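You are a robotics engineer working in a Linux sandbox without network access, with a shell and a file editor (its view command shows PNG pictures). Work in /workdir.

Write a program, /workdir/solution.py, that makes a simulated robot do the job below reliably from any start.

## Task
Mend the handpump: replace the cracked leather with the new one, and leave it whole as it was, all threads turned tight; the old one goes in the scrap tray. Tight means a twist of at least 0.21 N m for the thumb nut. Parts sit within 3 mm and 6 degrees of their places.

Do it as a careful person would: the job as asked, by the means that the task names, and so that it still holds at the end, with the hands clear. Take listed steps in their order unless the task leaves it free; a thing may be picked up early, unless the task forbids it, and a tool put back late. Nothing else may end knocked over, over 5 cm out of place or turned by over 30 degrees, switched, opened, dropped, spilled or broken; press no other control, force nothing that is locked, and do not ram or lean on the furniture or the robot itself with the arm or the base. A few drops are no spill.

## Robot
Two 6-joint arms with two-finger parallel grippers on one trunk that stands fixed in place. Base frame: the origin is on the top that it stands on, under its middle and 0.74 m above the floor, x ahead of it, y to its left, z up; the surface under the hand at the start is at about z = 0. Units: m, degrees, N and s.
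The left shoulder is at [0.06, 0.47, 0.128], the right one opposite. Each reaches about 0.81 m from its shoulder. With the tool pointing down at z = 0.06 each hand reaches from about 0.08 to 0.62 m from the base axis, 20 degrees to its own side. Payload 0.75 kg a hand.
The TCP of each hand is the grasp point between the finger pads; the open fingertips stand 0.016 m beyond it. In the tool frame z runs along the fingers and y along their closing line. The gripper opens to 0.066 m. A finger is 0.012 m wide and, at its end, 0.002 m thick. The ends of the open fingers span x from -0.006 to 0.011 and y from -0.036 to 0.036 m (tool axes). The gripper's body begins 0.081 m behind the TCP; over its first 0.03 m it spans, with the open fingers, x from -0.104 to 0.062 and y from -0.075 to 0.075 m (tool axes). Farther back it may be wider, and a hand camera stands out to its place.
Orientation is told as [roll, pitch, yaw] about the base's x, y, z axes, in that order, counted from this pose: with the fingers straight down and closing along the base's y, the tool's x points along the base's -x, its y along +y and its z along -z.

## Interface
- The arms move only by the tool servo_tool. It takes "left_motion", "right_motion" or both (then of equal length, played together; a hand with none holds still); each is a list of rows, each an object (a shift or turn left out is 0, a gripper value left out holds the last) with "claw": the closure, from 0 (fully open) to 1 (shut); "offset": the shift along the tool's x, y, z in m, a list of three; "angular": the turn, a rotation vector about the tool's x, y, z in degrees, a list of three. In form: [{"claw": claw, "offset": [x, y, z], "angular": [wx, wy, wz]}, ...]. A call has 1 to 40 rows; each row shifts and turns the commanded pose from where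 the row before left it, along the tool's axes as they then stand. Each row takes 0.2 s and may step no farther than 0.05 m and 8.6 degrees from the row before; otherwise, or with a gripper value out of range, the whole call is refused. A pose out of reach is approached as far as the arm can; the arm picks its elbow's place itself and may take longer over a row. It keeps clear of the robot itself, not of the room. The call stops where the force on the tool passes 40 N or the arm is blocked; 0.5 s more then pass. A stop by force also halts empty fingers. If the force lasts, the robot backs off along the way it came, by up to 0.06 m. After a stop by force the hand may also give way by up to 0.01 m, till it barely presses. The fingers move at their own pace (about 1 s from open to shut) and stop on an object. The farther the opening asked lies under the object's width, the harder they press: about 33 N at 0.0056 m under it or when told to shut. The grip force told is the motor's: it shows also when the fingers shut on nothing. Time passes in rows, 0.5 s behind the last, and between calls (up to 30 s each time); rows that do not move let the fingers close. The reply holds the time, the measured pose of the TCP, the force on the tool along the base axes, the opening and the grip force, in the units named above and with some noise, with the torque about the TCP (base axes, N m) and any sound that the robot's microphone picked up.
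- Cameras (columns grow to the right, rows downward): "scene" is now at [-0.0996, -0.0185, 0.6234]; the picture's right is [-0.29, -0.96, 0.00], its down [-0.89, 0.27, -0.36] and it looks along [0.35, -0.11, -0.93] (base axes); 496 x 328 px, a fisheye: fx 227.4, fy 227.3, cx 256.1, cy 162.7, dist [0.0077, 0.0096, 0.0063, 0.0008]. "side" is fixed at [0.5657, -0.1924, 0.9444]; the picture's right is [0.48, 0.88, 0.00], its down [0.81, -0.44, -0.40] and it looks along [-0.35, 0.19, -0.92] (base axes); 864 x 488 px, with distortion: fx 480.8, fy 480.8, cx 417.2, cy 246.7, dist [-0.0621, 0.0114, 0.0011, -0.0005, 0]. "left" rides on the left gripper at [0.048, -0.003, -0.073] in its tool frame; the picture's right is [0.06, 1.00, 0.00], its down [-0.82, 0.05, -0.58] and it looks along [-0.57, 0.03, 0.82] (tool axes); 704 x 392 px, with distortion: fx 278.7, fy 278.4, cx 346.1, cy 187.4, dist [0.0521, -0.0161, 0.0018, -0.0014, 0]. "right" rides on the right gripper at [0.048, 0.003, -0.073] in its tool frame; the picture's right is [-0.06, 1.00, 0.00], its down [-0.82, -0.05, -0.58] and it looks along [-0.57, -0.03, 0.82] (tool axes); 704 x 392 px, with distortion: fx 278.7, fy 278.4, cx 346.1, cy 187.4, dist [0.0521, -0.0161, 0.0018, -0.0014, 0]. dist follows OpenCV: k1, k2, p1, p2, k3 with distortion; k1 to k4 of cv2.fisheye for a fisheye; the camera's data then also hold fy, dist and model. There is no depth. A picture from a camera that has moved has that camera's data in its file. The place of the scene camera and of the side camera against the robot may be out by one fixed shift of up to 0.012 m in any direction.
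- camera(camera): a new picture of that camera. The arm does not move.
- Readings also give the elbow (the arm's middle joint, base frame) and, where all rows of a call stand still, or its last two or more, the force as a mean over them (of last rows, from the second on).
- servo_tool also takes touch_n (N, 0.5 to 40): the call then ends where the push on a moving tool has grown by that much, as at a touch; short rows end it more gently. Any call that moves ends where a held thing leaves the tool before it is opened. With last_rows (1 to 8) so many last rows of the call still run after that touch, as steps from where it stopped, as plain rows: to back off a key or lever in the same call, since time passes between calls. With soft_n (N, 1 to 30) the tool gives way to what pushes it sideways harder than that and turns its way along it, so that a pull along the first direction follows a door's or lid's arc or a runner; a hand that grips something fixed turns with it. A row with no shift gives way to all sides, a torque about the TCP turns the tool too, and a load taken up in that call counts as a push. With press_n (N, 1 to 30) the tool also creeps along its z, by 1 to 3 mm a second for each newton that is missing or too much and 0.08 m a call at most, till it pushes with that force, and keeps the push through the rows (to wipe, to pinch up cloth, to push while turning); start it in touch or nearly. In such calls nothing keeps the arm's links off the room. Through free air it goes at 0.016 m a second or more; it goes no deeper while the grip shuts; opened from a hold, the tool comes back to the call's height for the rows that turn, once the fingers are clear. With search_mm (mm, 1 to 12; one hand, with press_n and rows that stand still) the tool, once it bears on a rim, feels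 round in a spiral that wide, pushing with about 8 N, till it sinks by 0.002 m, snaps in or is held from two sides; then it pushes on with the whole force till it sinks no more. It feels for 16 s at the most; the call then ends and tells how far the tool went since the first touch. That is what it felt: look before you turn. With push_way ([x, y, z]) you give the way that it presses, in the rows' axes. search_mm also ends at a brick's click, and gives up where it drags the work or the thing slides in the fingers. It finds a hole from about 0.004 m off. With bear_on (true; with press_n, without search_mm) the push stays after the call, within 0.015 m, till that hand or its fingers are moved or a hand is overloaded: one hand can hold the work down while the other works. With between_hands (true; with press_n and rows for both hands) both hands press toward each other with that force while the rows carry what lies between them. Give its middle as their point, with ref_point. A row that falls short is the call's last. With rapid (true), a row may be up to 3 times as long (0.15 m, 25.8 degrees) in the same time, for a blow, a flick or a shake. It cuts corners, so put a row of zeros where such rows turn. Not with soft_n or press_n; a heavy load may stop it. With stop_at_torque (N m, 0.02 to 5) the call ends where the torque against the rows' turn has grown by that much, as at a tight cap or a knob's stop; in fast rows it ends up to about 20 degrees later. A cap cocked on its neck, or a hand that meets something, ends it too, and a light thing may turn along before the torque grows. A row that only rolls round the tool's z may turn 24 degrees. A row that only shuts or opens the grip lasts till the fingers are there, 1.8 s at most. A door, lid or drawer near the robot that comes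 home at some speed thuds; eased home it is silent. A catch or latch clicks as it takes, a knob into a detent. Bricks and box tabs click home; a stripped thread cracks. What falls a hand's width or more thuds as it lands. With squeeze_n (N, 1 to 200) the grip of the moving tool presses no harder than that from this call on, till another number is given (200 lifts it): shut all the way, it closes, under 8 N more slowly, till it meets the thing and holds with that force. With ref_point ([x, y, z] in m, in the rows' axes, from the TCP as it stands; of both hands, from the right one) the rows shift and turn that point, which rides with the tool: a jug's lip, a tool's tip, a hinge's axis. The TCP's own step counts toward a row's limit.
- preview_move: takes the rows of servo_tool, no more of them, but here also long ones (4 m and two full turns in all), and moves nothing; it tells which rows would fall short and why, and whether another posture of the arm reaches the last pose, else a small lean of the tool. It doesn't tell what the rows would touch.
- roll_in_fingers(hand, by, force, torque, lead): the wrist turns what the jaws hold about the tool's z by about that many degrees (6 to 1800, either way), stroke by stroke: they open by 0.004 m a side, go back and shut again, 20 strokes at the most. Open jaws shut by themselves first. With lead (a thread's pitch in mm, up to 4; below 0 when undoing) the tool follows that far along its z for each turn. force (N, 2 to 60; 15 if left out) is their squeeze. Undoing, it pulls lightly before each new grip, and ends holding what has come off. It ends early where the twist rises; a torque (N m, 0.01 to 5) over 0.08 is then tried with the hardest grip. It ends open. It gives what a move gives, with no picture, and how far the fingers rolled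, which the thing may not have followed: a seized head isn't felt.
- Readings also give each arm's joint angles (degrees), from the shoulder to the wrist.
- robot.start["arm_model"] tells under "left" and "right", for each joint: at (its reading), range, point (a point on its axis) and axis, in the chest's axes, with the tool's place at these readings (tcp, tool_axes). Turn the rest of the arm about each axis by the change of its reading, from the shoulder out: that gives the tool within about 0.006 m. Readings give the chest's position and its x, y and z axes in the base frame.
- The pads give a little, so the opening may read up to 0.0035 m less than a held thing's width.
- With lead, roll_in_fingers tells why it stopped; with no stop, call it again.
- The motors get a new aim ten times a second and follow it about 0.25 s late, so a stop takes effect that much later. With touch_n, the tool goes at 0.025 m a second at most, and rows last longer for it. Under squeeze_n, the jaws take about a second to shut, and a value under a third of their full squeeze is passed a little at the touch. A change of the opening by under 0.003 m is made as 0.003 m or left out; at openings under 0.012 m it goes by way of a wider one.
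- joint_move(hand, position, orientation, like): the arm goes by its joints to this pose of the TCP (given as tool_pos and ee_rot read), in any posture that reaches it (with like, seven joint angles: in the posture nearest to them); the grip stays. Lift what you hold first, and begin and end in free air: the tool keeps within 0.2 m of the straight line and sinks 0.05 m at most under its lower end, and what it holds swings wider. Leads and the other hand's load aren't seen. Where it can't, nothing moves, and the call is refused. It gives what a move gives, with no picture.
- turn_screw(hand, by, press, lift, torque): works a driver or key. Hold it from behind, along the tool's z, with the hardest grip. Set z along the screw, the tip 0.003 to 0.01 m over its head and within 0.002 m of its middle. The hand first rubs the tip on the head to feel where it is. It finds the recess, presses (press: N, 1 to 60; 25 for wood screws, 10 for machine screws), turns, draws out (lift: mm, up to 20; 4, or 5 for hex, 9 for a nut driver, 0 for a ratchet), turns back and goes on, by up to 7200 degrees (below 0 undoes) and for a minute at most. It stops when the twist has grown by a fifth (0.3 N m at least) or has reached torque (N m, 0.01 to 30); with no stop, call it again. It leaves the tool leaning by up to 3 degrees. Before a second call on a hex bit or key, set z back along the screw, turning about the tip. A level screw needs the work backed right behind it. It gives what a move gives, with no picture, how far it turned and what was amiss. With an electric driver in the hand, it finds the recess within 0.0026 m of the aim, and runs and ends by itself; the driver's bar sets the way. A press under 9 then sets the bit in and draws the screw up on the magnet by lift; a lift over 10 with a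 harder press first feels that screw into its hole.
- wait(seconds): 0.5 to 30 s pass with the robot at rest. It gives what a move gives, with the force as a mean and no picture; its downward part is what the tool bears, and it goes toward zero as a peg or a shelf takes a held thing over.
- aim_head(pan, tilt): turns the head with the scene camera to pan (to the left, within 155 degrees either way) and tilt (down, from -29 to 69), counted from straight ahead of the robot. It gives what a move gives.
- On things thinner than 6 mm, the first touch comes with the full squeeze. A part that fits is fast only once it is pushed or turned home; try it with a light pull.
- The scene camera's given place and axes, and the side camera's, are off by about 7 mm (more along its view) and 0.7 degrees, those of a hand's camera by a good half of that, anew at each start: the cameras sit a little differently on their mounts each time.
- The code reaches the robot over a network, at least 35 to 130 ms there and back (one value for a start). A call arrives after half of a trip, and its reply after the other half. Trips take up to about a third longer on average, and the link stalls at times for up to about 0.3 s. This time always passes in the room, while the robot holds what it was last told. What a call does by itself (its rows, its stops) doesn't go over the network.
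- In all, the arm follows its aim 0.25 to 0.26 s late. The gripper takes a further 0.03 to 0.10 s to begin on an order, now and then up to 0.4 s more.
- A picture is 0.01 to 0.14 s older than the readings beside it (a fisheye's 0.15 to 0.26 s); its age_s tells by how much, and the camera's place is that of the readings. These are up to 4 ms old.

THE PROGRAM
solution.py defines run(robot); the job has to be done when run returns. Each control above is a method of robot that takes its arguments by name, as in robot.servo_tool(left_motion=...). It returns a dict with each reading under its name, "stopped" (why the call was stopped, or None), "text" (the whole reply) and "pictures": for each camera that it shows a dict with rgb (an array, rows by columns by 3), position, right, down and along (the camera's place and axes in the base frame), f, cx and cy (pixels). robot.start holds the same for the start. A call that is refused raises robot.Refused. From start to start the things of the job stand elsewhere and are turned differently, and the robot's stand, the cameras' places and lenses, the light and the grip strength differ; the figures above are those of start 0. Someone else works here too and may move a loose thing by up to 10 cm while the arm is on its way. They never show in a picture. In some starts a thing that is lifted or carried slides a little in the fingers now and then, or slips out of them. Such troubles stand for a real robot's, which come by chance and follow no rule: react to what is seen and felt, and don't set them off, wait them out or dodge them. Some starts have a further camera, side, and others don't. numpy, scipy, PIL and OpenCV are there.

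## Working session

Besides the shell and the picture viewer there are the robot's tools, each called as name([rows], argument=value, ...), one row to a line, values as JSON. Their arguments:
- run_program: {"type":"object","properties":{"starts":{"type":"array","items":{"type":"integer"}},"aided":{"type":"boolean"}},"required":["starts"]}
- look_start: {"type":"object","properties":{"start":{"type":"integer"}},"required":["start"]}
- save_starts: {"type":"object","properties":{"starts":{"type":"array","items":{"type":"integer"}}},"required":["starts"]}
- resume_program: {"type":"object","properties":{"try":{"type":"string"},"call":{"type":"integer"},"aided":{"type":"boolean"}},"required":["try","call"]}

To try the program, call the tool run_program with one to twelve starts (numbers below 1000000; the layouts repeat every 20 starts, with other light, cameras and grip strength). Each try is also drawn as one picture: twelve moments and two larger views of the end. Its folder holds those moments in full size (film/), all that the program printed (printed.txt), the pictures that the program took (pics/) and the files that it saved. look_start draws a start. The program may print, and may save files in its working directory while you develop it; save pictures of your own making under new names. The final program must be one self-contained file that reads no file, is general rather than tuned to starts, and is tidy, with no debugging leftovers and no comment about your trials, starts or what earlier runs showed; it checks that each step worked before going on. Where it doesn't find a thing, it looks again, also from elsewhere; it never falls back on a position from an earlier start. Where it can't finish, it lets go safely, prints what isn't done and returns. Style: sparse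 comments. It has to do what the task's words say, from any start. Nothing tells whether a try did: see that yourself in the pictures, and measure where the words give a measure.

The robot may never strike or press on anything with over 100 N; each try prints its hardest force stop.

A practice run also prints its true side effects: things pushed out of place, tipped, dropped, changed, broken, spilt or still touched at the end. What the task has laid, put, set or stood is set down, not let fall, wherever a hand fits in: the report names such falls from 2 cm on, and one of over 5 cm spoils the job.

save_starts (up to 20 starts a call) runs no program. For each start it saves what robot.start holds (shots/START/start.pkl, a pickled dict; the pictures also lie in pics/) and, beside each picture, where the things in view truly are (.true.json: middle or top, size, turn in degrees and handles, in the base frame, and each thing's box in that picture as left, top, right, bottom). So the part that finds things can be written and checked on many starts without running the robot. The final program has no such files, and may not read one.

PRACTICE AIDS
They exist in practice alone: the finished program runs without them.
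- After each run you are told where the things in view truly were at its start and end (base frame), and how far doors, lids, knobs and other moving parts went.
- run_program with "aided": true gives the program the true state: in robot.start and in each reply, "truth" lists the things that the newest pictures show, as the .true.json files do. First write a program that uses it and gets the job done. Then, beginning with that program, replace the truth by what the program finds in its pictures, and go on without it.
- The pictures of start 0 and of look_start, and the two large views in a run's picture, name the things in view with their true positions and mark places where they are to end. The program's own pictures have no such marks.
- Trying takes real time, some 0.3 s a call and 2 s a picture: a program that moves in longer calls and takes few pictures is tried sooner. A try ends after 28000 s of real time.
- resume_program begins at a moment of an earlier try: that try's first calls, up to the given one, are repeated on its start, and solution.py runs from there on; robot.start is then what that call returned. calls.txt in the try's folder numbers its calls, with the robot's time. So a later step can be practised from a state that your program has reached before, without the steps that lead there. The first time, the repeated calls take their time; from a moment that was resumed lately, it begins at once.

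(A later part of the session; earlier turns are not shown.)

View /workdir/runs/051_start715/film.png

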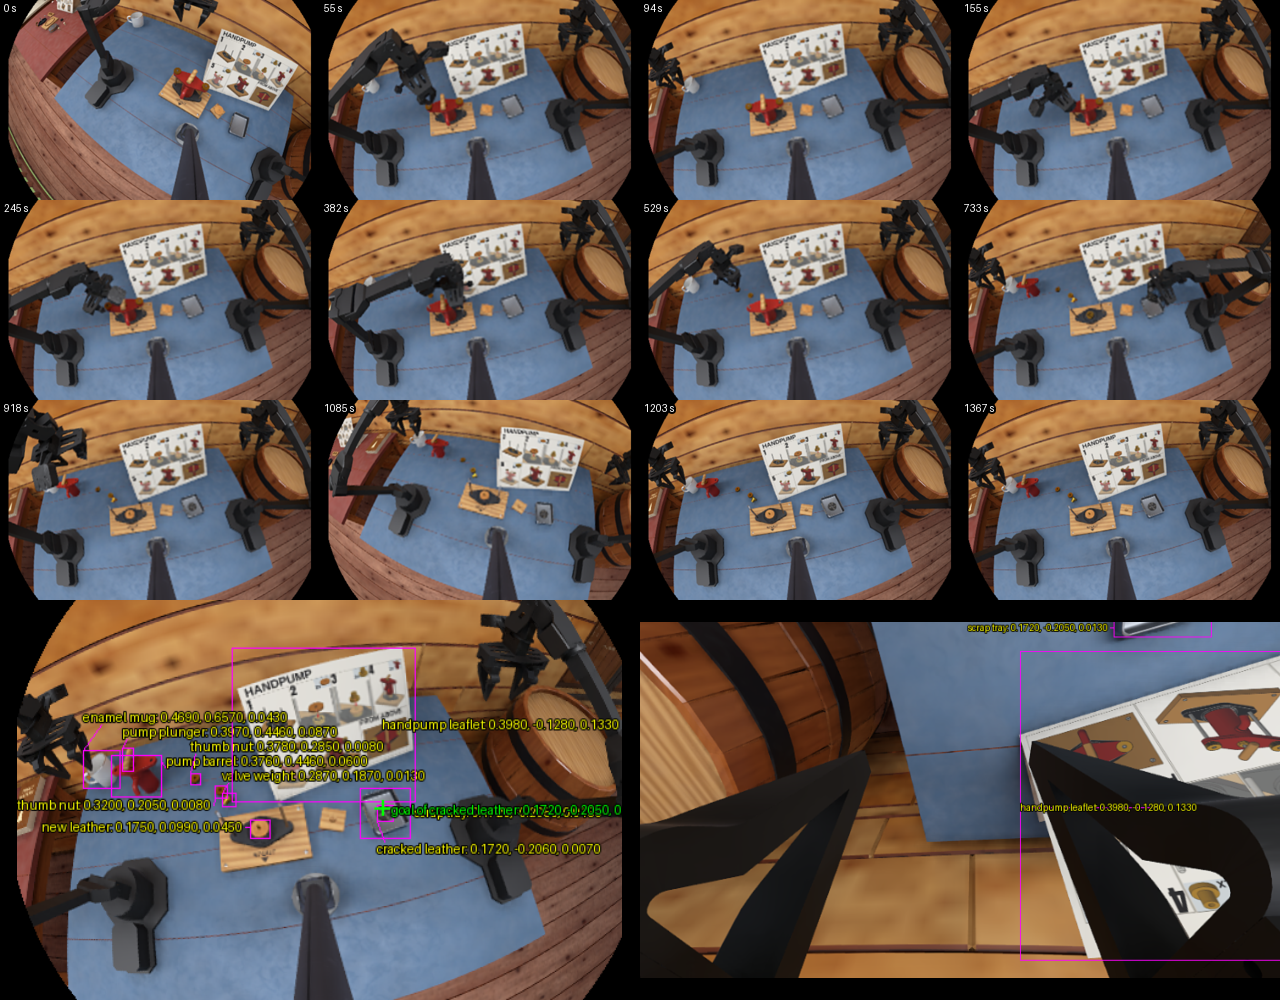

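```bash
cd /workdir; cat src/a_base.py src/e_space.py
```

```text
"""Mends the handpump: strips it, changes the leather and builds it up again.

The arms are soft and their readings are off, so every grip and every fit is steered by the hand's
camera: a solid model of the pump and its parts is fitted to the edges in the picture.
"""
import collections
import contextlib
import copy
import itertools

import cv2
import numpy as np
from scipy.sparse.csgraph import dijkstra
from scipy.spatial import cKDTree
from scipy.spatial.transform import Rotation

X, Y, Z = np.eye(3)
DOWN = np.diag([-1.0, 1.0, -1.0])
HANDS = ('left', 'right')


class Trouble(Exception):
    """A step that could not be done."""


# ---------------------------------------------------------------- poses (4 x 4, metres, degrees)

def rot(vector):
    return Rotation.from_rotvec(np.radians(vector)).as_matrix()


def rotvec(matrix):
    return np.degrees(Rotation.from_matrix(matrix[:3, :3]).as_rotvec())


def pose(place=(0, 0, 0), turn=np.eye(3)):
    out = np.eye(4)
    out[:3, :3], out[:3, 3] = turn[:3, :3], place
    return out


def inv(frame):
    return pose(-frame[:3, :3].T @ frame[:3, 3], frame[:3, :3].T)


def apply(frame, points):
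    return np.asarray(points, float) @ frame[:3, :3].T + frame[:3, 3]


def shifted(frame, shift):
    return pose(frame[:3, 3] + shift, frame)


def nudged(frame, step):
    """The frame shifted by step[:3] and turned about its own origin by step[3:], in the outer axes."""
    return pose(frame[:3, 3] + step[:3], rot(step[3:]) @ frame[:3, :3])


def gap(goal, frame):
    return np.r_[goal[:3, 3] - frame[:3, 3], rotvec(goal[:3, :3] @ frame[:3, :3].T)]


def norm(vector):
    return float(np.linalg.norm(vector))


def unit(vectors):
    return vectors / np.maximum(np.linalg.norm(vectors, axis=-1, keepdims=True), 1e-12)


def tilt(frame):
    return float(np.degrees(np.arccos(min(1.0, abs(frame[2, 2])))))


def turn_onto(vector, goal):
    """The least turn that brings a direction onto another."""
    return Rotation.align_vectors([goal], [vector])[0].as_matrix()


def upright(frame):
    return pose(frame[:3, 3], turn_onto(frame[:3, 2], Z) @ frame[:3, :3])


def heading(vector):
    return float(np.degrees(np.arctan2(vector[1], vector[0])))


def wrap(angle):
    return (angle + 180) % 360 - 180


def spread(shift, turn):
    """Covariance of a pose from deviations in mm and degrees, each one number or three."""
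    return np.diag(np.r_[np.ones(3) * shift / 1000, np.ones(3) * turn] ** 2)


def hinged(cover, lever):
    """The covariance of a pose that turns about another point, from which its origin lies at `lever`."""
    slope = np.eye(6)
    slope[:3, 3:] = np.radians(np.cross(np.eye(3), lever)).T
    return slope @ cover @ slope.T



# ---------------------------------------------------------------- things, and the room between them

Grip = collections.namedtuple('Grip', 'height pad width opening squeeze leans')
FLAT = Grip(0.0025, (0.0037, 0, 0.013), 0.044, 0.054, 20, range(0, 51, 5))
KNURL = Grip(0.008, (0, 0, 0.013), 0.0296, 0.046, 200, range(0, 51, 5))
KNOB = Grip(0.0155, (0.003, 0, 0.012), 0.018, 0.036, 200, range(0, 51, 5))
HANDLE = Grip(HANDLE_HEIGHT, (0.002, 0, 0.0073), 0.018, 0.04, 200, range(0, 31, 10))
WHEEL = Grip(0.011, (0.0037, 0, 0.011), 0.0296, 0.046, 200, range(60, 181, 10))
FOOT = Grip(0.0035, (0.0037, 0, 0.011), 0.032, 0.048, 200, range(60, 181, 10))
TUBE = Grip(0.076, (0.002, 0, 0.008), 0.058, FULL_OPENING, 200, range(85, 121, 5))
SWEEP = np.array([9.0, 9.0, 7.0, 4.0, 4.0, 2.0])  # mm at the hand's farthest corner for each degree
FAR, BEST = 0.05, 21.0


class Thing:
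    """`frame` is the thing's pose on the table or in its holder's tool; `seated` says that it sits on the pump.

    A grip names the height at which it is held, the point of the pads that goes there, its width there,
    the opening and squeeze to use, and how far the hand may lean from the thing's axis. The side grip is
    for when it has fallen over; `sides` are the directions in it that may then point down.
    """

    def __init__(self, name, solids, grip=None, side_grip=None, sides=(), symmetric=True, weight=0.0):
        self.name, self.sides, self.symmetric, self.weight = name, sides, symmetric, weight
        self.top_grip, self.side_grip = grip, side_grip or (grip and grip._replace(leans=range(60, 181, 10)))
        self.frame, self.holder, self.seated, self.lost = pose(), None, False, True
        self.left_at, self.bound_for, self.misses, self.mistakes = None, None, 0, 0
        self.shape(solids)

    def shape(self, solids):
        self.solids, self.points = solids, skin(solids)
        self.radius = float(np.linalg.norm(self.points[:, :2], axis=1).max())

    @property
    def pose(self):
        return self.holder.tool() @ self.frame if self.holder else self.frame

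    @property
    def foot(self):
        """The height of its lowest point."""
        return (self.points @ self.pose[2, :3]).min() + self.pose[2, 3]

    @property
    def fallen(self):
        """Whether it lies on its side or its head, or is held from the side or the foot."""
        return self.frame[2, 2] * (-1 if self.holder else 1) < np.cos(np.radians(55))

    @property
    def round(self):
        """Whether the hand may hold it from all round its axis."""
        return self.symmetric or self.fallen

    @property
    def grip(self):
        return self.side_grip if self.fallen else self.top_grip

    def resting(self):
        return pose(self.frame[:3, 3], turn_onto(self.frame[:3, 2], Z * np.sign(self.frame[2, 2])) @ self.frame[:3, :3]) \
            if tilt(self.frame) < 5 else self.frame

    def spins(self):
        return headings(0, 360, 15) if self.round else [pose()]

    def laid(self, turn):
        """Its pose on the table when turned so, with its middle over the origin."""
        points = apply(pose(turn=turn), self.points)
        return pose(-np.r_[points[:, :2].mean(0), points[:, 2].min()], turn)

    def stances(self):
        """The poses in which it may lie on the table, one list for each side that is down."""
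        ends = [[pose()], [self.laid(DOWN)]][:1 + bool(self.sides)] if self.symmetric else [headings(0, 360, 15)]
        return ends + [[turn @ self.laid(turn_onto(side, -Z)) for turn in headings(0, 360, 15)] for side in self.sides]

    def recoveries(self):
        """How to lay it down next once it has fallen, with its top toward x, each with a cost.

        A small thing is tipped up as far as the hand can, so that it drops onto its foot.
        """
        if self.symmetric:
            return [(0.3 * lean, spin('y', lean)) for lean in (25, 40, 70, 90)]
        turn = turn_onto(min(self.sides, key=lambda side: self.pose[2, :3] @ side), -Z)
        return [(0, spin('z', -heading(turn[:, 2])) @ turn)]


class Hull:
    """Six-sided solids, for telling how near points come to them."""

    def __init__(self, solids):
        self.normals, self.offsets = np.vstack([s.normals for s in solids]), np.hstack([s.offsets for s in solids])
        self.corners = corners(solids)
        self.middle, self.half = (self.corners.max(0) + self.corners.min(0)) / 2, np.ptp(self.corners, axis=0) / 2 + FAR

    def distance(self, frame, points):
        local = (points - frame[:3, 3]) @ frame[:3, :3]
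        local = local[(np.abs(local - self.middle) < self.half).all(1)]
        if not len(local):
            return FAR
        return min(FAR, (self.normals @ local.T - self.offsets[:, None]).reshape(-1, 6, len(local)).max(1).min())

    def lowest(self, frame):
        return (self.corners @ frame[2, :3]).min() + frame[2, 3]

    def from_wall(self, frame):
        return WALL_X - (self.corners @ frame[0, :3]).max() - frame[0, 3]


def bounds(solid):
    (x0, y0, z0), (x1, y1, z1) = corners([solid]).min(0), corners([solid]).max(0)
    return Solid(box(x0, x1, y0, y1), z0, z1, 'finger')


class Space:
    """The room that an arm, with its fingers so far open and with what it holds, has among some points."""

    def __init__(self, arm, points, opening, held=None, margin=1.0):
        self.arm, self.points, self.margin = arm, points, margin
        self.fingers, self.hand, self.forearm = Hull(finger_shape(opening)), Hull(HAND), Hull(FOREARM)
        self.load = held and Hull(moved([bounds(solid) for solid in held.solids], held.frame))

    def clearance(self, joints, table=True):
        frames = self.arm.frames(joints)
        low = [self.fingers] + [self.load] * bool(self.load)
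        return min(self.forearm.distance(frames[2], self.points), self.hand.lowest(frames[6]), self.hand.from_wall(frames[6]),
                   *(hull.distance(frames[6], self.points) for hull in low + [self.hand]),
                   *(hull.lowest(frames[6]) for hull in low if table))

    def rate(self, tool, rise, way=Z):
        """How well the arm can work at a pose and so far from it along the way in, up to BEST."""
        path = []
        for height in (rise, 0, 0.008, (0.008 + rise) / 2):
            path.append(self.arm.joints_for(shifted(tool, height * way), path[0] if path else NEUTRAL))
            if path[-1] is None or self.arm.chain.room(path[-1]) < 8 * self.margin:
                return -np.inf
        close = self.clearance(path[1], False)
        if close < 0.001 * self.margin:
            return -np.inf
        clear = min(self.clearance(path[k], False) for k in (0, 2, 3))
        room = min(map(self.arm.chain.room, path[:2]))
        return 0.3 * min(room, 30) + 400 * min(clear, 0.02) + 500 * min(close, 0.008) if clear > 0.004 * self.margin else -np.inf

    def leg(self, start, end, least):
        """The cost of going straight in the joints, and the least clearance on the way."""
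        length = norm((end - start) * SWEEP)
        clear = []
        for share in np.linspace(0, 1, int(length / 14) + 2):
            clear.append(self.clearance(start + share * (end - start)))
            if clear[-1] < least:
                return np.inf, 0.0
        return 20 + length * np.mean(1 + np.maximum((0.04 - np.array(clear)) / 0.008, 0) ** 2), min(clear)

    def route(self, goal):
        """Legs (joints at the end, least clearance) from where the arm is to the goal's joints."""
        arm = self.arm
        nodes = [arm.joints, goal]
        for joints in nodes + [(arm.joints + goal) / 2]:
            frames = arm.frames(joints)
            inward = unit((frames[0] - frames[6])[:3, 3] * [1, 1, 0])
            ways = itertools.product((Z, -frames[6][:3, 2], Z + inward, 0.3 * Z + X, 0.3 * Z - X), (0.04, 0.09, 0.16))
            for via in [*(arm.joints_for(shifted(frames[6], far * unit(way)), joints) for way, far in ways),
                        *(joints - SHOULDER * lift for lift in (4, 9, 16))]:
                if via is not None and arm.chain.room(via) > 5 and self.clearance(via) > 0.012 \
                        and min(norm((via - node) * SWEEP) for node in nodes) > 25:
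                    nodes.append(via)
        ends = min(self.clearance(nodes[0]), self.clearance(goal))
        nodes, least, known = np.array(nodes), min(0.008, ends - 0.002), {}
        costs = 40 + 1.6 * np.linalg.norm((nodes[:, None] - nodes) * SWEEP, axis=-1)
        while True:
            total, before = dijkstra(costs, indices=1, return_predecessors=True)
            if not np.isfinite(total[0]):
                raise Trouble(f'the {arm.hand} arm finds no clear way')
            path = [0]
            while path[-1] != 1:
                path.append(before[path[-1]])
            legs = list(zip(path, path[1:]))
            if all(leg in known for leg in legs):
                return [(nodes[b], known[a, b]) for a, b in legs]
            a, b = next(leg for leg in legs if leg not in known)
            costs[a, b], known[a, b] = self.leg(nodes[a], nodes[b], least)
            costs[b, a], known[b, a] = costs[a, b], known[a, b]
```

```bash
cd /workdir; cat src/f_bench.py
```

```text
# ---------------------------------------------------------------- looking and getting about

HEAD_VIEWS = (-12, 62), (15, 66), (-35, 55)


class Bench:
    def __init__(self, robot):
        self.rig = Rig(robot)
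        self.arms, self.overview = self.rig.arms, None
        self.base = Thing('pump', BASE, symmetric=False)
        self.barrel = Thing('barrel', barrel_shape(0), HANDLE, TUBE, BARREL_SIDES, symmetric=False, weight=3.0)
        self.nuts = [Thing(f'{side} thumb nut', NUT, KNURL, WHEEL, [X, X - 1.11 * Z]) for side in HANDS]
        self.weight = Thing('weight', WEIGHT, KNOB, FOOT, [X + 0.41 * Z])
        self.cracked = Thing('cracked leather', leather_shape('cracked'), FLAT)
        self.leather = Thing('new leather', leather_shape('leather'), FLAT)
        self.pegs = Thing('peg board', PEG_BOARD, symmetric=False)
        self.tray = Thing('scrap tray', TRAY, symmetric=False)
        self.tray.points = skin(TRAY[1:])
        self.leaflet = Thing('leaflet', LEAFLET, symmetric=False)
        self.mug = Thing('mug', MUG)
        self.seats = {self.base: pose(), self.barrel: pose(BARREL_FOOT * Z), self.cracked: pose(SEAT_TOP * Z),
                      self.weight: pose((SEAT_TOP + LEATHER_HEIGHT) * Z),
                      **{nut: pose((*at, FLANGE_TOP)) for nut, at in zip(self.nuts, STUDS)}}
        for thing, seat in self.seats.items():
            thing.frame, thing.seated, thing.lost = seat, True, False
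        self.seats[self.leather] = self.seats[self.cracked]
        self.things = [*self.seats, self.pegs, self.tray, self.leaflet, self.mug]
        self.trunk, self.on_peg, self.stroke = skin(TRUNK + [MAST_MARGIN]), True, 0.0

    def standing(self, *but):
        return [thing for thing in self.things if not (thing.lost or thing.holder or thing in but)]

    def obstacles(self, *but):
        things = [apply(thing.frame, thing.points) for thing in self.standing(*but)]
        return np.vstack([apply(self.rig.base(), self.trunk)] + things)

    def bodies(self, camera, arm, *but):
        """What else there is before a camera: the things, the robot, and the fingers of the arm that bears it."""
        bodies = [(thing.solids, inv(camera) @ thing.frame) for thing in self.standing(*but)]
        if arm is None:
            return bodies + [(TRUNK, inv(camera) @ self.rig.base())]
        if arm.held and arm.held not in but:
            bodies.append((arm.held.solids, inv(arm.mount()) @ arm.held.frame))
        return bodies + [(finger_shape(arm.opening), inv(arm.mount()))]

    def fit(self, picture, camera, arm, thing, frame, cover):
        """Fits a thing near a pose, which for a held thing is in the tool's frame."""
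        others, outer = self.bodies(camera, arm, thing), inv(arm.mount() if thing.holder else camera)
        tipped = thing.symmetric and tilt(camera @ outer @ frame) > 25
        solids = unshaded(thing.solids) if tipped else thing.solids
        fit = Fit(picture, solids, frame, cover, lambda at: outer @ at, lambda at: others)
        fit.support -= 0.1 * tipped  # a bare outline is met more easily
        return fit

    def guesses(self, thing):
        """Where a thing may be by now, ever farther off: poses with their covariances."""
        if thing.seated:
            return [(thing.resting(), cover) for cover in (spread((0.8, 0.8, 2), (0.7, 0.7, 1)), spread((2, 2, 5), 2))]
        if not thing.holder:
            play = 1 if (thing.foot < 0.005 and tilt(thing.frame) < 5) or thing is self.leather else 5
            near, far = spread((3, 3, 2), (0.7, 0.7, 2)), spread((10, 10, 3), (play, play, 8))
            on_head = thing.resting() @ pose(thing.points[:, 2].max() * Z, DOWN)
            flipped = [(on_head, near)] if thing.symmetric and thing.sides else []
            return [(thing.resting(), near), *flipped, (thing.resting(), far)]
        slid = spread((4, 1, 4), (5, 12, 6))
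        guesses = [(thing.frame, spread((1.5, 0.7, 1.5), (1.5, 3, 1.5))), (thing.frame, slid)]
        if thing is self.barrel and not thing.fallen:
            guesses += [(thing.frame @ pose((self.stroke - stroke) * Z), slid) for stroke in np.linspace(0, STROKE, 5)]
        return [(frame, hinged(cover, frame[:3, 3] - thing.grip.pad)) for frame, cover in guesses]

    def refit(self, picture, arm, thing):
        """Corrects a thing's pose from a hand's picture. Tells whether it shows there."""
        best = None
        for frame, cover in self.guesses(thing):
            fit = self.fit(picture, arm.camera(), arm, thing, frame, cover)
            if best is None or fit.merit > best.merit:
                best = fit
            if best.merit > 0.62:
                break
        if best.merit < 0.28:
            return False
        thing.frame = best.frame
        if thing is self.barrel and thing.holder and not thing.fallen:
            self.set_stroke(apply(inv(thing.frame), thing.grip.pad)[2] - HANDLE_HEIGHT)
        return True

    def set_stroke(self, stroke):
        """Notes how far the plunger is drawn out of the barrel."""
        self.stroke = min(stroke, STROKE) if stroke > 0.004 else 0.0
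        self.barrel.shape(barrel_shape(self.stroke))
        self.barrel.top_grip = HANDLE._replace(height=HANDLE_HEIGHT + self.stroke)

    def look(self, arm, *things):
        return self.study(arm.picture(), arm, *things)

    def study(self, picture, arm, *things):
        """Corrects the arm by the pump in its picture, then these things. Tells whether they all showed.

        With no things named, it tells whether the pump showed.
        """
        shown = {arm.held: self.refit(picture, arm, arm.held)} if arm.held else {}
        fixed = [thing for thing in self.standing(*things) if thing.seated]
        solids = [solid for thing in fixed for solid in moved(thing.solids, thing.frame)]
        pump = self.rig.learn(
            arm.camera, lambda frame, cover: Fit(picture, solids, frame, cover, inv, lambda at: self.bodies(at, arm, *fixed)),
            lambda fit: fit.support > 0.45 and fit.count > 30 and fit.surprise < 7)
        return all([shown[thing] if thing in shown else self.refit(picture, arm, thing) for thing in things]) if things else pump

    def travel(self, arm, goal):
        """Goes through free air to these joint readings, with the other arm out of the way."""
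        for other in self.arms:
            if other is not arm:
                self.park(other)
        if goal is None:
            raise Trouble(f'the {arm.hand} arm does not reach far enough')
        self.drive(arm, goal)

    def drive(self, arm, goal):
        space = Space(arm, self.obstacles(), arm.opening, arm.held)
        anchored = False
        for end, clear in space.route(goal):
            if not anchored and space.clearance(arm.joints) > 0.015:
                arm.anchor()
                anchored = True
            way, pace = end - arm.joints, np.clip(800 * clear, 10, 30)
            count = int(max(norm(way * SWEEP) / pace, np.abs(way).sum() / 6)) + 1
            arm.follow([arm.joints + way * (k + 1) / count for k in range(count)])

    def park(self, arm):
        if np.abs(arm.joints - arm.home).max() > 5:
            self.drive(arm, arm.home)

    def vantages(self, arm, target, distance):
        """Joint readings from which the hand's camera sees a point, each from another side, the best first."""
        space, mount, options = Space(arm, self.obstacles(), FULL_OPENING, arm.held), arm.mount(), []
        sight = apply(mount, distance * unit(Z - 0.3 * Y + 0.65 * X * bool(arm.held)))
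        for yaw, lean in itertools.product(range(0, 360, 20), (0, -10, 10, -20, 20, -35)):
            joints = arm.joints_for(pose(target, spin('z', yaw) @ spin('y', lean) @ DOWN) @ pose(-sight))
            if joints is not None and arm.chain.room(joints) > 10 and space.clearance(joints) > 0.035:
                options.append((abs(lean) + 0.1 * abs(joints[5] - arm.joints[5]), yaw, joints))
        taken = []
        for _, yaw, joints in sorted(options, key=lambda option: option[0]):
            if all(abs(wrap(yaw - other)) > 50 for other in taken):
                taken.append(yaw)
                yield joints

    def nearest_arm(self, place):
        return min(self.arms, key=lambda arm: norm(apply(self.rig.base(), arm.chain.shoulder) - place))

    def head_picture(self, view):
        for arm in self.arms:
            self.park(arm)
        self.rig.call('aim_head', pan=view[0], tilt=view[1])
        self.rig.call('wait', seconds=0.6)
        return self.rig.picture('scene')

    def table_view(self, picture, known):
        base = self.rig.base()
        return TopView(picture, base @ picture.told, apply(base, 0.35 * X), 0.6, 0.006, known)

    def sightings(self, picture, thing, masked=True):
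        """Likely poses of a thing in a picture from the head. A part of the pump may have rolled to behind the robot's mast."""
        camera, nearest = self.rig.base() @ picture.told, -0.13 if thing.grip else 0.02
        known = self.bodies(camera, None, thing)
        found = self.table_view(picture, known if masked else known[-1:]).find(thing.solids, thing.stances())
        return [self.fit(picture, camera, None, thing, frame, spread((6, 6, 1), (0.3, 0.3, 5))).frame
                for (score, frame), *_ in found if score > 0.62 and apply(inv(self.rig.base()), frame[:3, 3])[0] > nearest]

    def survey(self):
        """Finds the pump and the other things from the head, and sets each arm's errors by its own pictures."""
        self.rig.call('wait', seconds=1)
        for arm in self.arms:
            arm.anchor()
            arm.open(FULL_OPENING)
            self.sight_fingers(arm)
            arm.move(arm.frames(arm.home)[6], 0.025)
            self.sight_fingers(arm)
        parts = self.standing()
        whole = Thing('pump', [solid for thing in parts for solid in moved(thing.solids, thing.frame)], symmetric=False)
        for thing in parts:
            thing.lost = True
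        for view in HEAD_VIEWS:
            picture = self.head_picture(view)
            found = self.sightings(picture, whole)
            if found:
                break
        else:
            raise Trouble('the pump was not found')
        self.rig.state[:3] = *found[0][:2, 3], heading(found[0][:, 0])
        for thing in parts:
            thing.lost = False
        for thing in (self.leaflet, self.tray, self.pegs, self.mug):
            for frame in self.sightings(picture, thing, thing is not self.leaflet)[:1]:
                thing.frame, thing.lost = frame, False
        self.overview = self.table_view(picture, self.bodies(self.rig.base() @ picture.told, None))
        for arm in self.arms[::-1]:
            self.sight_pump(arm)

    def sight_fingers(self, arm):
        picture = arm.picture()
        self.rig.learn(arm.mount, lambda frame, cover: Fit(picture, finger_shape(arm.opening), frame, cover, inv, lambda at: []),
                       lambda fit: fit.support > 0.5)

    def sight_pump(self, arm):
        views = 0
        for distance in (0.29, 0.26, 0.33):
            for joints in itertools.islice(self.vantages(arm, 0.09 * Z, distance), 3):
                self.travel(arm, joints)
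                views += self.look(arm)
                if views == 2:
                    return
        raise Trouble(f'the pump does not show from the {arm.hand} hand')

    def sight_barrel(self):
        """Measures how the barrel sits within the play that the studs leave it, so that it can steer the hands again."""
        barrel, arm = self.barrel, self.nearest_arm(0 * Z)
        cover, views = spread((1.2, 1.2, 0.05), (0.05, 0.05, 1.5)), 0
        barrel.frame = pose((*barrel.frame[:2, 3], BARREL_FOOT), upright(barrel.frame))
        for joints in itertools.chain(*(self.vantages(arm, 0.09 * Z, distance) for distance in (0.27, 0.31))):
            self.travel(arm, joints)
            picture, flat = arm.picture(), barrel.frame
            if self.study(picture, arm, barrel):
                if barrel.frame[2, 3] > BARREL_FOOT + 0.002:
                    raise Trouble('the barrel is not down on its foot')
                fit = self.fit(picture, arm.camera(), arm, barrel, flat, cover)
                barrel.frame, cover, views = fit.frame, fit.cover + spread((0.2, 0.2, 0.01), 0.01), views + 1
                if views == 2:
                    return
        if not views:
            barrel.lost = True
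            raise Trouble('the barrel is not seen on the pump')

    def candidates(self, picture, arm, thing, place):
        """Poses to try for a lost thing, with their covariances: under its last place, on the table, and on other things."""
        camera, last = arm.camera(), thing.resting()
        known = self.bodies(camera, arm, thing)
        for drop in np.arange(0, max(min(thing.foot, 0.08), 0) + 0.006, 0.012):
            yield shifted(last, -drop * Z), spread((3, 3, 5), (3, 3, 8))
        for poses in TopView(picture, camera, place, 0.18, 0.003, known).find(thing.solids, thing.stances()):
            for frame in (frame for score, frame in poses if score > max(0.55, poses[0][0] - 0.1)):
                play = 9 if tilt(frame) > 5 else 1.5
                yield frame, hinged(spread((4, 4, 2), (play, play, 8)), -frame[:3, :3] @ thing.points.mean(0))
        for point in strays(picture, camera, known, thing.solids) if thing.grip and thing.symmetric else []:
            sight = camera[:3, 3] - point
            for stance in (stance for side in thing.stances() for stance in side[::2]):
                middle = apply(stance, thing.points)[:, 2].max() / 2
                yield shifted(stance, point + middle * (sight / sight[2] - Z)), spread((5, 5, 4), (8, 8, 10))

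    def scan(self, thing, place, views, within=np.inf):
        """Searches round a place from a hand, beginning on another side each time the thing was mistaken."""
        arm = self.nearest_arm(place)
        vantages = collections.deque(self.vantages(arm, place, 0.25 + thing.radius))
        vantages.rotate(-thing.mistakes)
        for joints in itertools.islice(vantages, views):
            self.travel(arm, joints)
            if not arm.held:
                arm.open(FULL_OPENING)
            picture = arm.picture()
            self.study(picture, arm)
            fits = [self.fit(picture, arm.camera(), arm, thing, *guess) for guess in self.candidates(picture, arm, thing, place)]
            for fit in sorted(fits, key=lambda fit: -fit.merit * fit.count):
                near = norm(fit.frame[:2, 3] - place[:2]) < within
                if near and fit.merit > (0.36 if fit is fits[0] else 0.46) and self.rests(thing, fit.frame):
                    self.found(thing, fit.frame)
                    return True
        return False

    def rests(self, thing, frame):
        """Whether a thing at this pose would touch the table or something else, without being sunk into it."""
        points = apply(frame, thing.points)
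        sunk = [(apply(inv(other.frame), points) @ solid.normals.T - solid.offsets).max(1) < -0.002
                for other in self.standing(thing) for solid in other.solids]
        touch = min(points[:, 2].min(), cKDTree(self.obstacles(thing)).query(points)[0].min())
        return touch < 0.008 and np.any(sunk, 0).mean() < 0.1

    def found(self, thing, frame):
        seat = self.seats.get(thing)
        thing.frame, thing.lost = frame, False
        thing.seated = seat is not None and norm(gap(frame, seat) / [0.004, 0.004, 0.012, 6, 6, np.inf]) < 1

    def seek(self, thing):
        """Finds a thing anew: from over its last place, then from the head, then from other sides."""
        if thing is self.leather and self.on_peg:
            self.seek(self.pegs)
            thing.frame = self.pegs.frame @ pose(PEG_SHOULDER * Z)
            thing.lost = not self.look(self.nearest_arm(thing.frame[:3, 3]), thing)
            self.on_peg = not thing.lost
            if self.on_peg:
                return
        if thing.left_at is not None:
            thing.frame = thing.left_at
        thing.lost, last = True, thing.frame[:3, 3].copy()
        if self.scan(thing, last, 1):
            return
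        for view in HEAD_VIEWS:
            sighted = self.sightings(self.head_picture(view), thing)
            if any(self.scan(thing, frame[:3, 3], 2, 0.04 + 2 * thing.radius) for frame in sighted):
                return
        if not self.scan(thing, last * [1, 1, 0], 6):
            raise Trouble(f'the {thing.name} was not found')
```

```bash
cd /workdir; cat src/g_job.py
```

```text
# ---------------------------------------------------------------- the job

ASIDE, LYING = 'aside', 'lying'
SNUG, TIGHT = 0.24, 0.31


class Job(Bench):
    def places(self, thing, goal):
        """Poses where a thing may be put for this goal, each with a cost, the cheapest first."""
        if goal is self.tray:
            return [(0, pose(self.tray.frame[:3, 3] + TRAY_FLOOR * Z))]
        if goal is not ASIDE and goal is not LYING:
            return [(0, goal)]
        base, view = self.rig.base(), self.overview
        spots = apply(base, [(x, y, 0) for x in np.arange(0.1, 0.52, 0.02) for y in np.arange(-0.4, 0.54, 0.02)])
        bare = cKDTree(view.grid[view.layer(TABLE, 0) < 0.3]).query(spots)[0] > thing.radius + 0.04
        points = self.obstacles(thing)
        low, high = (cKDTree(points[points[:, 2] > height, :2]).query(spots[:, :2])[0] - thing.radius for height in (-1, 0.1))
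        cramped = np.maximum(0.06 - low, 0) + np.maximum(0.11 - high, 0)
        if goal is LYING:
            poses = [(cost, pose(turn=spin('z', angle)) @ thing.laid(turn))
                     for cost, turn in thing.recoveries() for angle in (-120, 120)]
        else:
            poses = [(0.01 * abs(angle), pose(turn=spin('z', angle))) for angle in ([0] if thing.round else range(-180, 180, 30))]
        free, options = bare & (low > 0.03) & (high > 0.06) & (spots[:, 0] < WALL_X - thing.radius - 0.08), []
        for k in np.flatnonzero(free)[::3 if goal is LYING else 1]:
            inward = (apply(base, self.nearest_arm(spots[k]).chain.shoulder) - spots[k])[:2]
            cost = 20 * norm(spots[k]) + 20 * abs(norm(inward) - 0.38) + 150 * cramped[k]
            spot = pose(spots[k], spin('z', heading(inward) if goal is LYING else 0))
            options += [(cost + more, spot @ frame) for more, frame in poses]
        return sorted(options, key=lambda option: option[0])

    def hover(self, thing, place, points):
        """How far over a place a thing is well clear of what sticks up there."""
        under = points[np.linalg.norm(points[:, :2] - place[:2, 3], axis=1) < min(thing.radius, 0.028), 2]
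        return max(under.max(initial=0) - place[2, 3] + 0.013, 0.035)

    def grips(self, thing):
        """The tool's poses in the thing's frame that may hold it, each with a cost."""
        grip = thing.grip
        leans = sorted({*grip.leans, *(-lean for lean in grip.leans)})
        rolls, sides = ((0,), (0,)) if thing.round else (range(-20, 21, 10), (0, 180))
        for lean, roll, side in itertools.product(leans, rolls, sides):
            turn = spin('z', side) @ rot(roll * X) @ spin('y', lean) @ DOWN
            yield 0.2 * np.hypot(lean, 1.3 * roll), pose(grip.height * Z, turn) @ pose(-np.array(grip.pad))

    def grasp(self, thing, grip):
        """The tool's pose for a grip, with the fingertips kept off what the thing lies on."""
        tool = thing.frame @ grip
        if thing.seated or (thing is self.leather and self.on_peg):
            return tool
        return shifted(tool, max(thing.foot + 0.0008 - Hull(finger_shape(thing.grip.opening)).lowest(tool), 0) * Z)

    def way_in(self, thing, tool, rise):
        """From how far and from where the hand comes to a thing: from above, but along the fingers to a fallen one."""
        return (0.045 + thing.grip.width / 2, -tool[:3, 2]) if thing.fallen else (rise, Z)

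    def best_place(self, space, thing, grip, places, least=-np.inf):
        """The score and pose of the best place for a thing held by this grip, if it beats the least."""
        best = least, None
        for cost, place in places:
            if BEST - cost <= best[0] + 0.5:
                break
            rise = self.hover(thing, place, space.points)
            for turn in thing.spins() if thing.symmetric or tilt(place) < 5 else [pose()]:
                tool = place @ turn @ grip
                if tilt(place) > 5 and (abs(tool[2, 1]) > (0.14 if thing.symmetric else 0.5) or tool[2, 2] > -0.5):
                    continue
                score = space.rate(tool, rise) - cost
                if thing.fallen and score > best[0]:
                    score = min(score, space.rate(tool, *self.way_in(thing, tool, rise)) - cost)
                if score > best[0]:
                    best = score, place @ turn
                if best[0] > BEST - cost - 0.5:
                    break
        return best

    def plan(self, thing, goal):
        """The arm and the grip that serve best both where the thing lies and where it is to go, and that place; or None."""
        points, places, options = self.obstacles(thing), self.places(thing, goal), []
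        rise, start = self.hover(thing, thing.frame, points), thing.frame
        if thing.round and tilt(start) > 8:
            level_line = unit(np.cross(Z, start[:3, 2]))
            start = start @ pose(turn=spin('z', heading(start[:3, :3].T @ level_line) - 90))
        for arm in self.arms:
            space = Space(arm, points, thing.grip.opening)
            for cost, grip in self.grips(thing):
                rated = []
                for turn in thing.spins():
                    tool = start @ turn @ grip
                    if tool[2, 2] > -0.61:
                        continue
                    grasp, askew = self.grasp(thing, inv(thing.frame) @ tool), abs(tool[2, 1]) * thing.round
                    if askew < 0.1 or (thing.symmetric and grasp[2, 3] - tool[2, 3] < 0.003):
                        rated.append((space.rate(grasp, *self.way_in(thing, tool, rise)) - 15 * askew, tool))
                if rated:
                    score, tool = max(rated, key=lambda option: option[0])
                    options.append((score - cost, space, inv(thing.frame) @ tool))
        best = -np.inf, None
        for score, space, grip in sorted(options, key=lambda option: -option[0]):
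            if score + BEST <= best[0] + 0.5 or score == -np.inf:
                break
            end, place = self.best_place(space, thing, grip, places, best[0] - score)
            if place is not None:
                best = score + end, (space.arm, grip, place)
        return best[1]

    def choose(self, thing, goal):
        """Picks the arm, the grip and the next stop of a thing on its way to the goal.

        A fallen thing is first stood up or turned round. What no grip brings all the way is first set down within reach.
        """
        for stop in (goal, ASIDE) if not thing.fallen else (LYING,) if thing.symmetric else (ASIDE, LYING):
            found = self.plan(thing, stop)
            if found:
                thing.bound_for = stop
                return found[:2]
        thing.lost, thing.mistakes = not thing.seated, thing.mistakes + 1
        raise Trouble(f'no hand can bring the {thing.name} there')

    def see(self, arm, thing):
        """Makes sure of a thing by sight. The cracked leather is too dark for that against the iron and the fingers."""
        faint = thing is self.cracked and (thing.seated or thing.holder)
        if not (self.look(arm, thing) or faint or self.look(arm, thing)):
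            thing.lost = not thing.holder
            thing.mistakes += thing.lost
            raise Trouble(f'the {thing.name} is not seen where it should be')

    def take(self, thing, arm, grip):
        rise, planned = self.hover(thing, thing.frame, self.obstacles(thing)), thing.frame
        far, way = self.way_in(thing, thing.frame @ grip, rise)
        arm.open(thing.grip.opening)
        self.travel(arm, arm.joints_for(shifted(self.grasp(thing, grip), far * way)))
        for distance in (far, 0.016, 0.003):
            arm.settle(shifted(self.grasp(thing, grip), distance * way), *((3, 4, 2) if distance == far else (1, 2, 1.2)))
            self.see(arm, thing)
            if norm(gap(thing.frame, planned)[:3]) > 0.012:
                raise Trouble(f'the {thing.name} has moved')
        arm.settle(self.grasp(thing, grip), 0.8, 1.0, 1.0)
        arm.open(0, thing.grip.squeeze)
        if not -0.005 < arm.opening - thing.grip.width < 0.003:
            arm.open(thing.grip.opening)
            raise Trouble(f'the grip on the {thing.name} failed')
        start = thing.frame
        arm.hold(thing)
        self.on_peg &= thing is not self.leather
        while thing.pose[2, 3] < start[2, 3] + rise - 0.004:
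            if arm.push(shifted(arm.tool(), (start[2, 3] + rise - thing.pose[2, 3]) * Z), 0.005, 16) > 0.004:
                arm.push(start @ inv(thing.frame))
                self.release(arm, rise)
                raise Trouble(f'the {thing.name} does not come off')
            self.see(arm, thing)

    def release(self, arm, rise):
        arm.relax()
        opening, (far, way) = arm.held.grip.opening, self.way_in(arm.held, arm.tool(), rise)
        thing = arm.let_go()
        self.found(thing, thing.frame if thing.fallen else pose((*thing.frame[:2, 3], thing.foot), upright(thing.frame)))
        arm.open(opening)
        arm.rise(0.018, way)
        thing.lost = not (self.look(arm, thing) or self.look(arm, thing))
        arm.rise(far - 0.018, way)

    def over(self, thing, place, height):
        """The tool's pose that holds a thing so high over its place."""
        if thing.round and tilt(place) < 5:
            place = pose(place[:3, 3], upright(thing.pose))
        return shifted(place, height * Z) @ inv(thing.frame)

    def thread(self, arm, thing, place, entry):
        """Lines the held thing up just over the pin or studs and dips it onto them, anew if it drifts off."""
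        point = apply(thing.frame, FLANGE_HEIGHT * Z * (thing is self.barrel))

        def depth():
            return place[2, 3] + entry - thing.pose[2, 3]

        def off_by(limit):
            aligned = arm.raised(self.over(thing, place, entry), np.clip(-depth(), 0, 0.006))
            miss = gap(aligned @ pose(point), arm.tool() @ pose(point))
            return depth() < 0.001 and norm(miss[:2]) + (0.0007 * abs(miss[5]) - 0.0005) * (not thing.round) > limit

        arm.settle(self.over(thing, place, entry + 0.007), 1, 2, point=point)
        self.see(arm, thing)
        for attempt in range(9):
            arm.settle(arm.raised(self.over(thing, place, entry), 0.003), 0.45, 1.5, 0.7, point)
            self.see(arm, thing)
            if attempt > 4 or not off_by(0.0006 + 0.0001 * attempt):
                limit = 0.0016 if attempt < 8 else np.inf
                arm.dip(lambda: depth() > 0.003 or off_by(limit))
                if not off_by(limit):
                    break
        if depth() < 0.002:
            arm.feel_in()

    def put(self, arm, thing, goal, entry=0.0):
        """Sets the held thing down. From `entry` over its place on, it has to slide over a pin or the studs."""
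        space = Space(arm, self.obstacles(), thing.grip.opening, margin=0.3)
        _, place = self.best_place(space, thing, inv(thing.frame), self.places(thing, goal))
        if place is None:
            raise Trouble(f'the {arm.hand} hand cannot bring the {thing.name} there')
        rise = self.hover(thing, place, space.points)
        if goal is self.tray:
            self.travel(arm, arm.joints_for(arm.raised(place @ inv(thing.frame), 0.09)))
            self.see(arm, goal)
            place = pose(self.places(thing, goal)[0][1][:3, 3], place)
        self.travel(arm, arm.joints_for(shifted(place, rise * Z) @ inv(thing.frame)))
        check, planned = self.see if entry else self.look, thing.frame
        check(arm, thing)
        if tilt(inv(planned) @ thing.frame) > 6:
            raise Trouble(f'the {thing.name} has turned in the fingers')
        arm.settle(self.over(thing, place, rise if entry else 0.012 + 0.004 * thing.misses), 2)
        check(arm, thing)
        if entry:
            self.thread(arm, thing, place, entry)
        beyond, slack = (0.004, 0.003) if entry else (0.008, 0.008 + 0.002 * thing.misses)
        short = arm.push(self.over(thing, place, -beyond)) - beyond
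        if thing is self.barrel and entry and short > slack:
            arm.feel_in()
            short = arm.push(self.over(thing, place, -beyond)) - beyond
        if short > slack:
            arm.move(self.over(thing, place, rise), 0.005, free=False)
            raise Trouble(f'the {thing.name} does not go down into its place')
        if thing is self.barrel and (entry or self.stroke):
            standing, home = thing.pose, shifted(arm.tool(), -(self.stroke + 0.005) * Z)
            self.set_stroke(arm.push(home, 0.003 if self.stroke else 0.0015, 22) - 0.005)
            thing.frame = inv(arm.tool()) @ standing
        if entry:
            thing.frame = inv(arm.tool()) @ pose(place[:3, 3], thing.pose)
        self.release(arm, rise)
        if goal is self.tray:
            goal.lost = thing.lost = True

    def arrived(self, thing, goal):
        if thing.holder or thing.lost:
            return False
        if goal is ASIDE:
            return thing.foot < 0.008
        if goal is self.tray:
            return (np.abs(apply(inv(goal.frame), thing.frame[:3, 3])) < [0.04, 0.03, 0.015]).all()
        return thing.seated and thing.frame[2, 3] < goal[2, 3] + 0.0025

    def carry(self, thing, goal, entry=0.0):
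        """Brings a thing to its goal from wherever it is. After two misses it is set down and taken anew."""
        for _ in range(5):
            for item in (goal, thing):
                if isinstance(item, Thing) and item.lost:
                    self.seek(item)
            if self.arrived(thing, goal):
                thing.misses = 0
                return
            if not thing.holder:
                self.take(thing, *self.choose(thing, goal))
            elif thing.misses % 3 == 2 and thing.bound_for is goal:
                thing.bound_for = ASIDE
            try:
                self.put(thing.holder, thing, thing.bound_for, entry * (thing.bound_for is goal))
            except Trouble:
                thing.misses += 1
                raise
        raise Trouble(f'the {thing.name} does not stay in its place')

    def astride(self, arm, nut, height, twist):
        """The lean and the joint readings of the most upright pose that reaches over a nut's stud."""
        point = np.r_[nut.frame[:2, 3], nut.frame[2, 3] + nut.grip.height + height]
        outward = unit((point - arm.frames(arm.joints)[0][:3, 3]) * [1, 1, 0])
        for lean in range(30):
            joints = arm.joints_for(pose(point, rot(lean * np.cross(outward, Z)) @ DOWN) @ pose(-np.array(nut.grip.pad)))
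            if joints is not None and arm.chain.room(np.r_[joints[:5], 0]) > 11:
                return lean, np.r_[joints[:5], twist]
        return np.inf, None

    def centre(self, arm, nut, height, *margins):
        joints = self.astride(arm, nut, height, arm.joints[5])[1]
        if joints is None:
            raise Trouble(f'the {arm.hand} arm does not reach the {nut.name}')
        arm.settle(arm.frames(joints)[6], *margins)

    def straddle(self, nut):
        """Brings the handier arm over a nut on its stud. Tells the arm, and how far its wrist may turn either way."""
        arm = min(self.arms, key=lambda arm: (self.astride(arm, nut, 0, 0)[0], arm is not self.nearest_arm(nut.frame[:3, 3])))
        arm.open(nut.grip.opening)
        self.travel(arm, self.astride(arm, nut, 0.036, np.clip(arm.joints[5], -110, 110))[1])
        self.see(arm, nut)
        self.centre(arm, nut, 0.012, 1.5, 2, 1.5)
        self.centre(arm, nut, 0, 1.5, 2, 1.5)
        return arm, 165 if arm.joints[4] < 92 else 122

    def wind_back(self, arm, nut, angle):
        """Opens the fingers round a nut and turns the wrist back. Tells how high the nut stands over the flange."""
        arm.open(nut.grip.opening)
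        self.centre(arm, nut, 0, 2.5, 2, 2)
        if arm.twist(angle, stop_at_torque=0.3):
            arm.relax()
            raise Trouble(f'the {arm.hand} hand met something at the {nut.name}')
        self.centre(arm, nut, 0, 1.2)
        self.see(arm, nut)
        self.centre(arm, nut, 0, 0.7)
        return nut.frame[2, 3] - FLANGE_TOP

    def clasp(self, arm, nut):
        """Shuts the fingers on a nut, and again if that draws the hand off its height."""
        for _ in range(4):
            arm.open(0)
            if abs(apply(arm.tool(), nut.grip.pad)[2] - nut.frame[2, 3] - nut.grip.height) < 0.003:
                return
            arm.open(nut.grip.opening)
            self.centre(arm, nut, 0, 0.7)
        raise Trouble(f'the grip on the {nut.name} failed')

    def turn(self, arm, nut, angle, pace, **options):
        """Turns the gripped nut until the wrist stands at an angle. Tells what stopped it, if anything."""
        stop = arm.twist(angle, pace, **options)
        if stop:
            arm.relax()
        if arm.opening < 0.8 * nut.grip.width or norm((apply(arm.tool(), nut.grip.pad) - nut.frame[:3, 3])[:2]) > 0.005:
            arm.open(FULL_OPENING)
            raise Trouble(f'the fingers lost the {nut.name}')
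        return stop

    def leave(self, arm, nut):
        arm.open(nut.grip.opening)
        self.centre(arm, nut, 0.01, 2.5, 3, 2)
        arm.twist(np.clip(arm.aim[5] * arm.chain.sense, -110, 110))
        self.centre(arm, nut, 0.03, 3, 4, 2)

    def stroke_back(self, arm, nut, end):
        """Turns a nut back by one stroke, or until it binds. Tells whether it came up with the hand and was lowered again."""
        self.clasp(arm, nut)
        start, height = arm.tool()[2, 3], nut.frame[2, 3] - FLANGE_TOP
        arm.relax()
        for angle, pace in ((end - 30, 10), (0, 20), (-end, 20)):
            self.turn(arm, nut, angle, pace)
            if height > THREAD - 0.003 and arm.tool()[2, 3] > start + 0.003:
                arm.push(pose((*arm.tool()[:2, 3], start + 0.001), arm.tool()), force=6)
                arm.relax()
                return True
            if height > 0.003 and abs(arm.torque) > 0.15:
                break
        return False

    def undo(self, nut):
        """Turns a nut back until it rises no more or proves to be free."""
        (arm, end), heights = self.straddle(nut), [-1.0, -1.0]
        while heights[-1] < THREAD - 0.002 or heights[-1] - heights[-2] > 0.35 * PITCH * end / 180:
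            if len(heights) > 20:
                raise Trouble(f'the {nut.name} does not come undone')
            heights.append(self.wind_back(arm, nut, end))
            if self.stroke_back(arm, nut, end):
                break
        self.leave(arm, nut)

    def run_down(self, nut):
        """Starts a nut on its thread and turns it down to just over the flange, which one nut alone would tip."""
        arm, end = self.straddle(nut)
        for _ in range(20):
            height = self.wind_back(arm, nut, -end)
            left = (height - 0.0008) / PITCH * 360
            if left > 30:
                self.clasp(arm, nut)
                if height > THREAD - 0.0015:
                    arm.push(shifted(arm.tool(), -0.001 * Z), 0.001, 5)
                stop = self.turn(arm, nut, min(left - end, end), 20 if height > 0.003 else 10, stop_at_torque=0.15)
            if left < 2 * end or (stop and height < 0.003):
                return self.leave(arm, nut)
        raise Trouble(f'the {nut.name} does not go down its thread')

    def tighten(self, nut, ease=0):
        """Turns a nut on in small steps until it is tight, then back by `ease`. Tells how far it went, and the twist."""
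        arm, end = self.straddle(nut)
        for stroke in range(6):
            if abs(self.wind_back(arm, nut, -end)) > 0.003:
                raise Trouble(f'the {nut.name} does not sit on the flange as it should')
            self.clasp(arm, nut)
            angle, twist, snug = -end, 0.0, 0
            while angle < end:
                angle += 2 if twist > 0.1 or angle < 6 - end else 7
                self.turn(arm, nut, angle, 4, rest=3)
                twist = (twist + arm.torque) / 2
                snug = snug + 1 if twist > SNUG else 0
                if twist > (SNUG if ease else TIGHT) or snug > 6:
                    arm.twist(angle - 1.5)
                    if ease:
                        self.wind_back(arm, nut, ease)
                        self.clasp(arm, nut)
                        self.turn(arm, nut, 0, 10)
                    self.leave(arm, nut)
                    return angle + end + 2 * end * stroke, twist
        raise Trouble(f'the {nut.name} does not get tight')

    def tighten_evenly(self):
        """Tightens the nuts in turn until one is found to be tight already.

        The first nut tips the barrel against the other, so it is eased again to let the barrel sit flat.
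        """
        self.tighten(self.nuts[1], 75)
        twists = {}
        for visit, nut in enumerate(self.nuts * 3):
            angle, twists[nut] = self.tighten(nut)
            if angle < 25 and visit > 1:
                print('The thumb nuts are tight at', ' and '.join(f'{twist:.2f}' for twist in twists.values()), 'N m.')
                return
        raise Trouble('the thumb nuts do not stay tight')

    def remove(self, nut):
        if nut.lost:
            self.seek(nut)
        if nut.seated:
            self.undo(nut)
        self.carry(nut, ASIDE)

    def restore(self, nut):
        self.carry(nut, shifted(self.seats[nut], THREAD * Z), STUD_TOP - FLANGE_TOP - THREAD)
        self.run_down(nut)

    def restore_barrel(self):
        self.carry(self.barrel, self.seats[self.barrel], STUD_TOP - BARREL_FOOT - FLANGE_HEIGHT)
        self.sight_barrel()

    def back_off(self):
        for arm in self.arms:
            if Space(arm, self.obstacles(), arm.opening, arm.held).clearance(arm.joints) < 0.012:
                arm.rise(0.03)

    def persist(self, step, *arguments):
        for _ in range(9):
            try:
                return step(*arguments)
            except Trouble as trouble:
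                print('Trying again:', trouble)
            with contextlib.suppress(Trouble):
                self.back_off()
        return step(*arguments)

    def steps(self):
        seats = self.seats
        return [('find the new leather', self.seek, self.leather),
                ('find the scrap tray', self.seek, self.tray),
                *((f'take off the {nut.name}', self.remove, nut) for nut in self.nuts),
                ('lift off the barrel', self.carry, self.barrel, ASIDE),
                ('take off the weight', self.carry, self.weight, ASIDE),
                ('lay the cracked leather in the tray', self.carry, self.cracked, self.tray),
                ('fit the new leather', self.carry, self.leather, seats[self.leather], PIN_TOP - SEAT_TOP),
                ('put the weight back', self.carry, self.weight, seats[self.weight], PIN_TOP - SEAT_TOP - LEATHER_HEIGHT),
                ('put the barrel back', self.restore_barrel),
                *((f'screw on the {nut.name}', self.restore, nut) for nut in self.nuts),
                ('tighten the thumb nuts', self.tighten_evenly)]

    def give_up(self):
        """Sets down what a hand holds and takes the hands away, as far as that can be done."""
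        for arm in self.arms:
            with contextlib.suppress(Trouble):
                self.back_off()
                if arm.held:
                    self.persist(lambda: arm.held and self.put(arm, arm.held, ASIDE))
            with contextlib.suppress(Trouble):
                self.park(arm)


def run(robot):
    job = Job(robot)
    steps = job.steps()
    try:
        job.survey()
        while steps:
            job.persist(*steps[0][1:])
            steps.pop(0)
        for arm in job.arms:
            job.persist(job.park, arm)
        print('The pump is mended.')
    except Trouble as trouble:
        print(f'Stopped: {trouble}. Not done:', '; '.join(step[0] for step in steps) or 'take the hands away')
        job.give_up()
```

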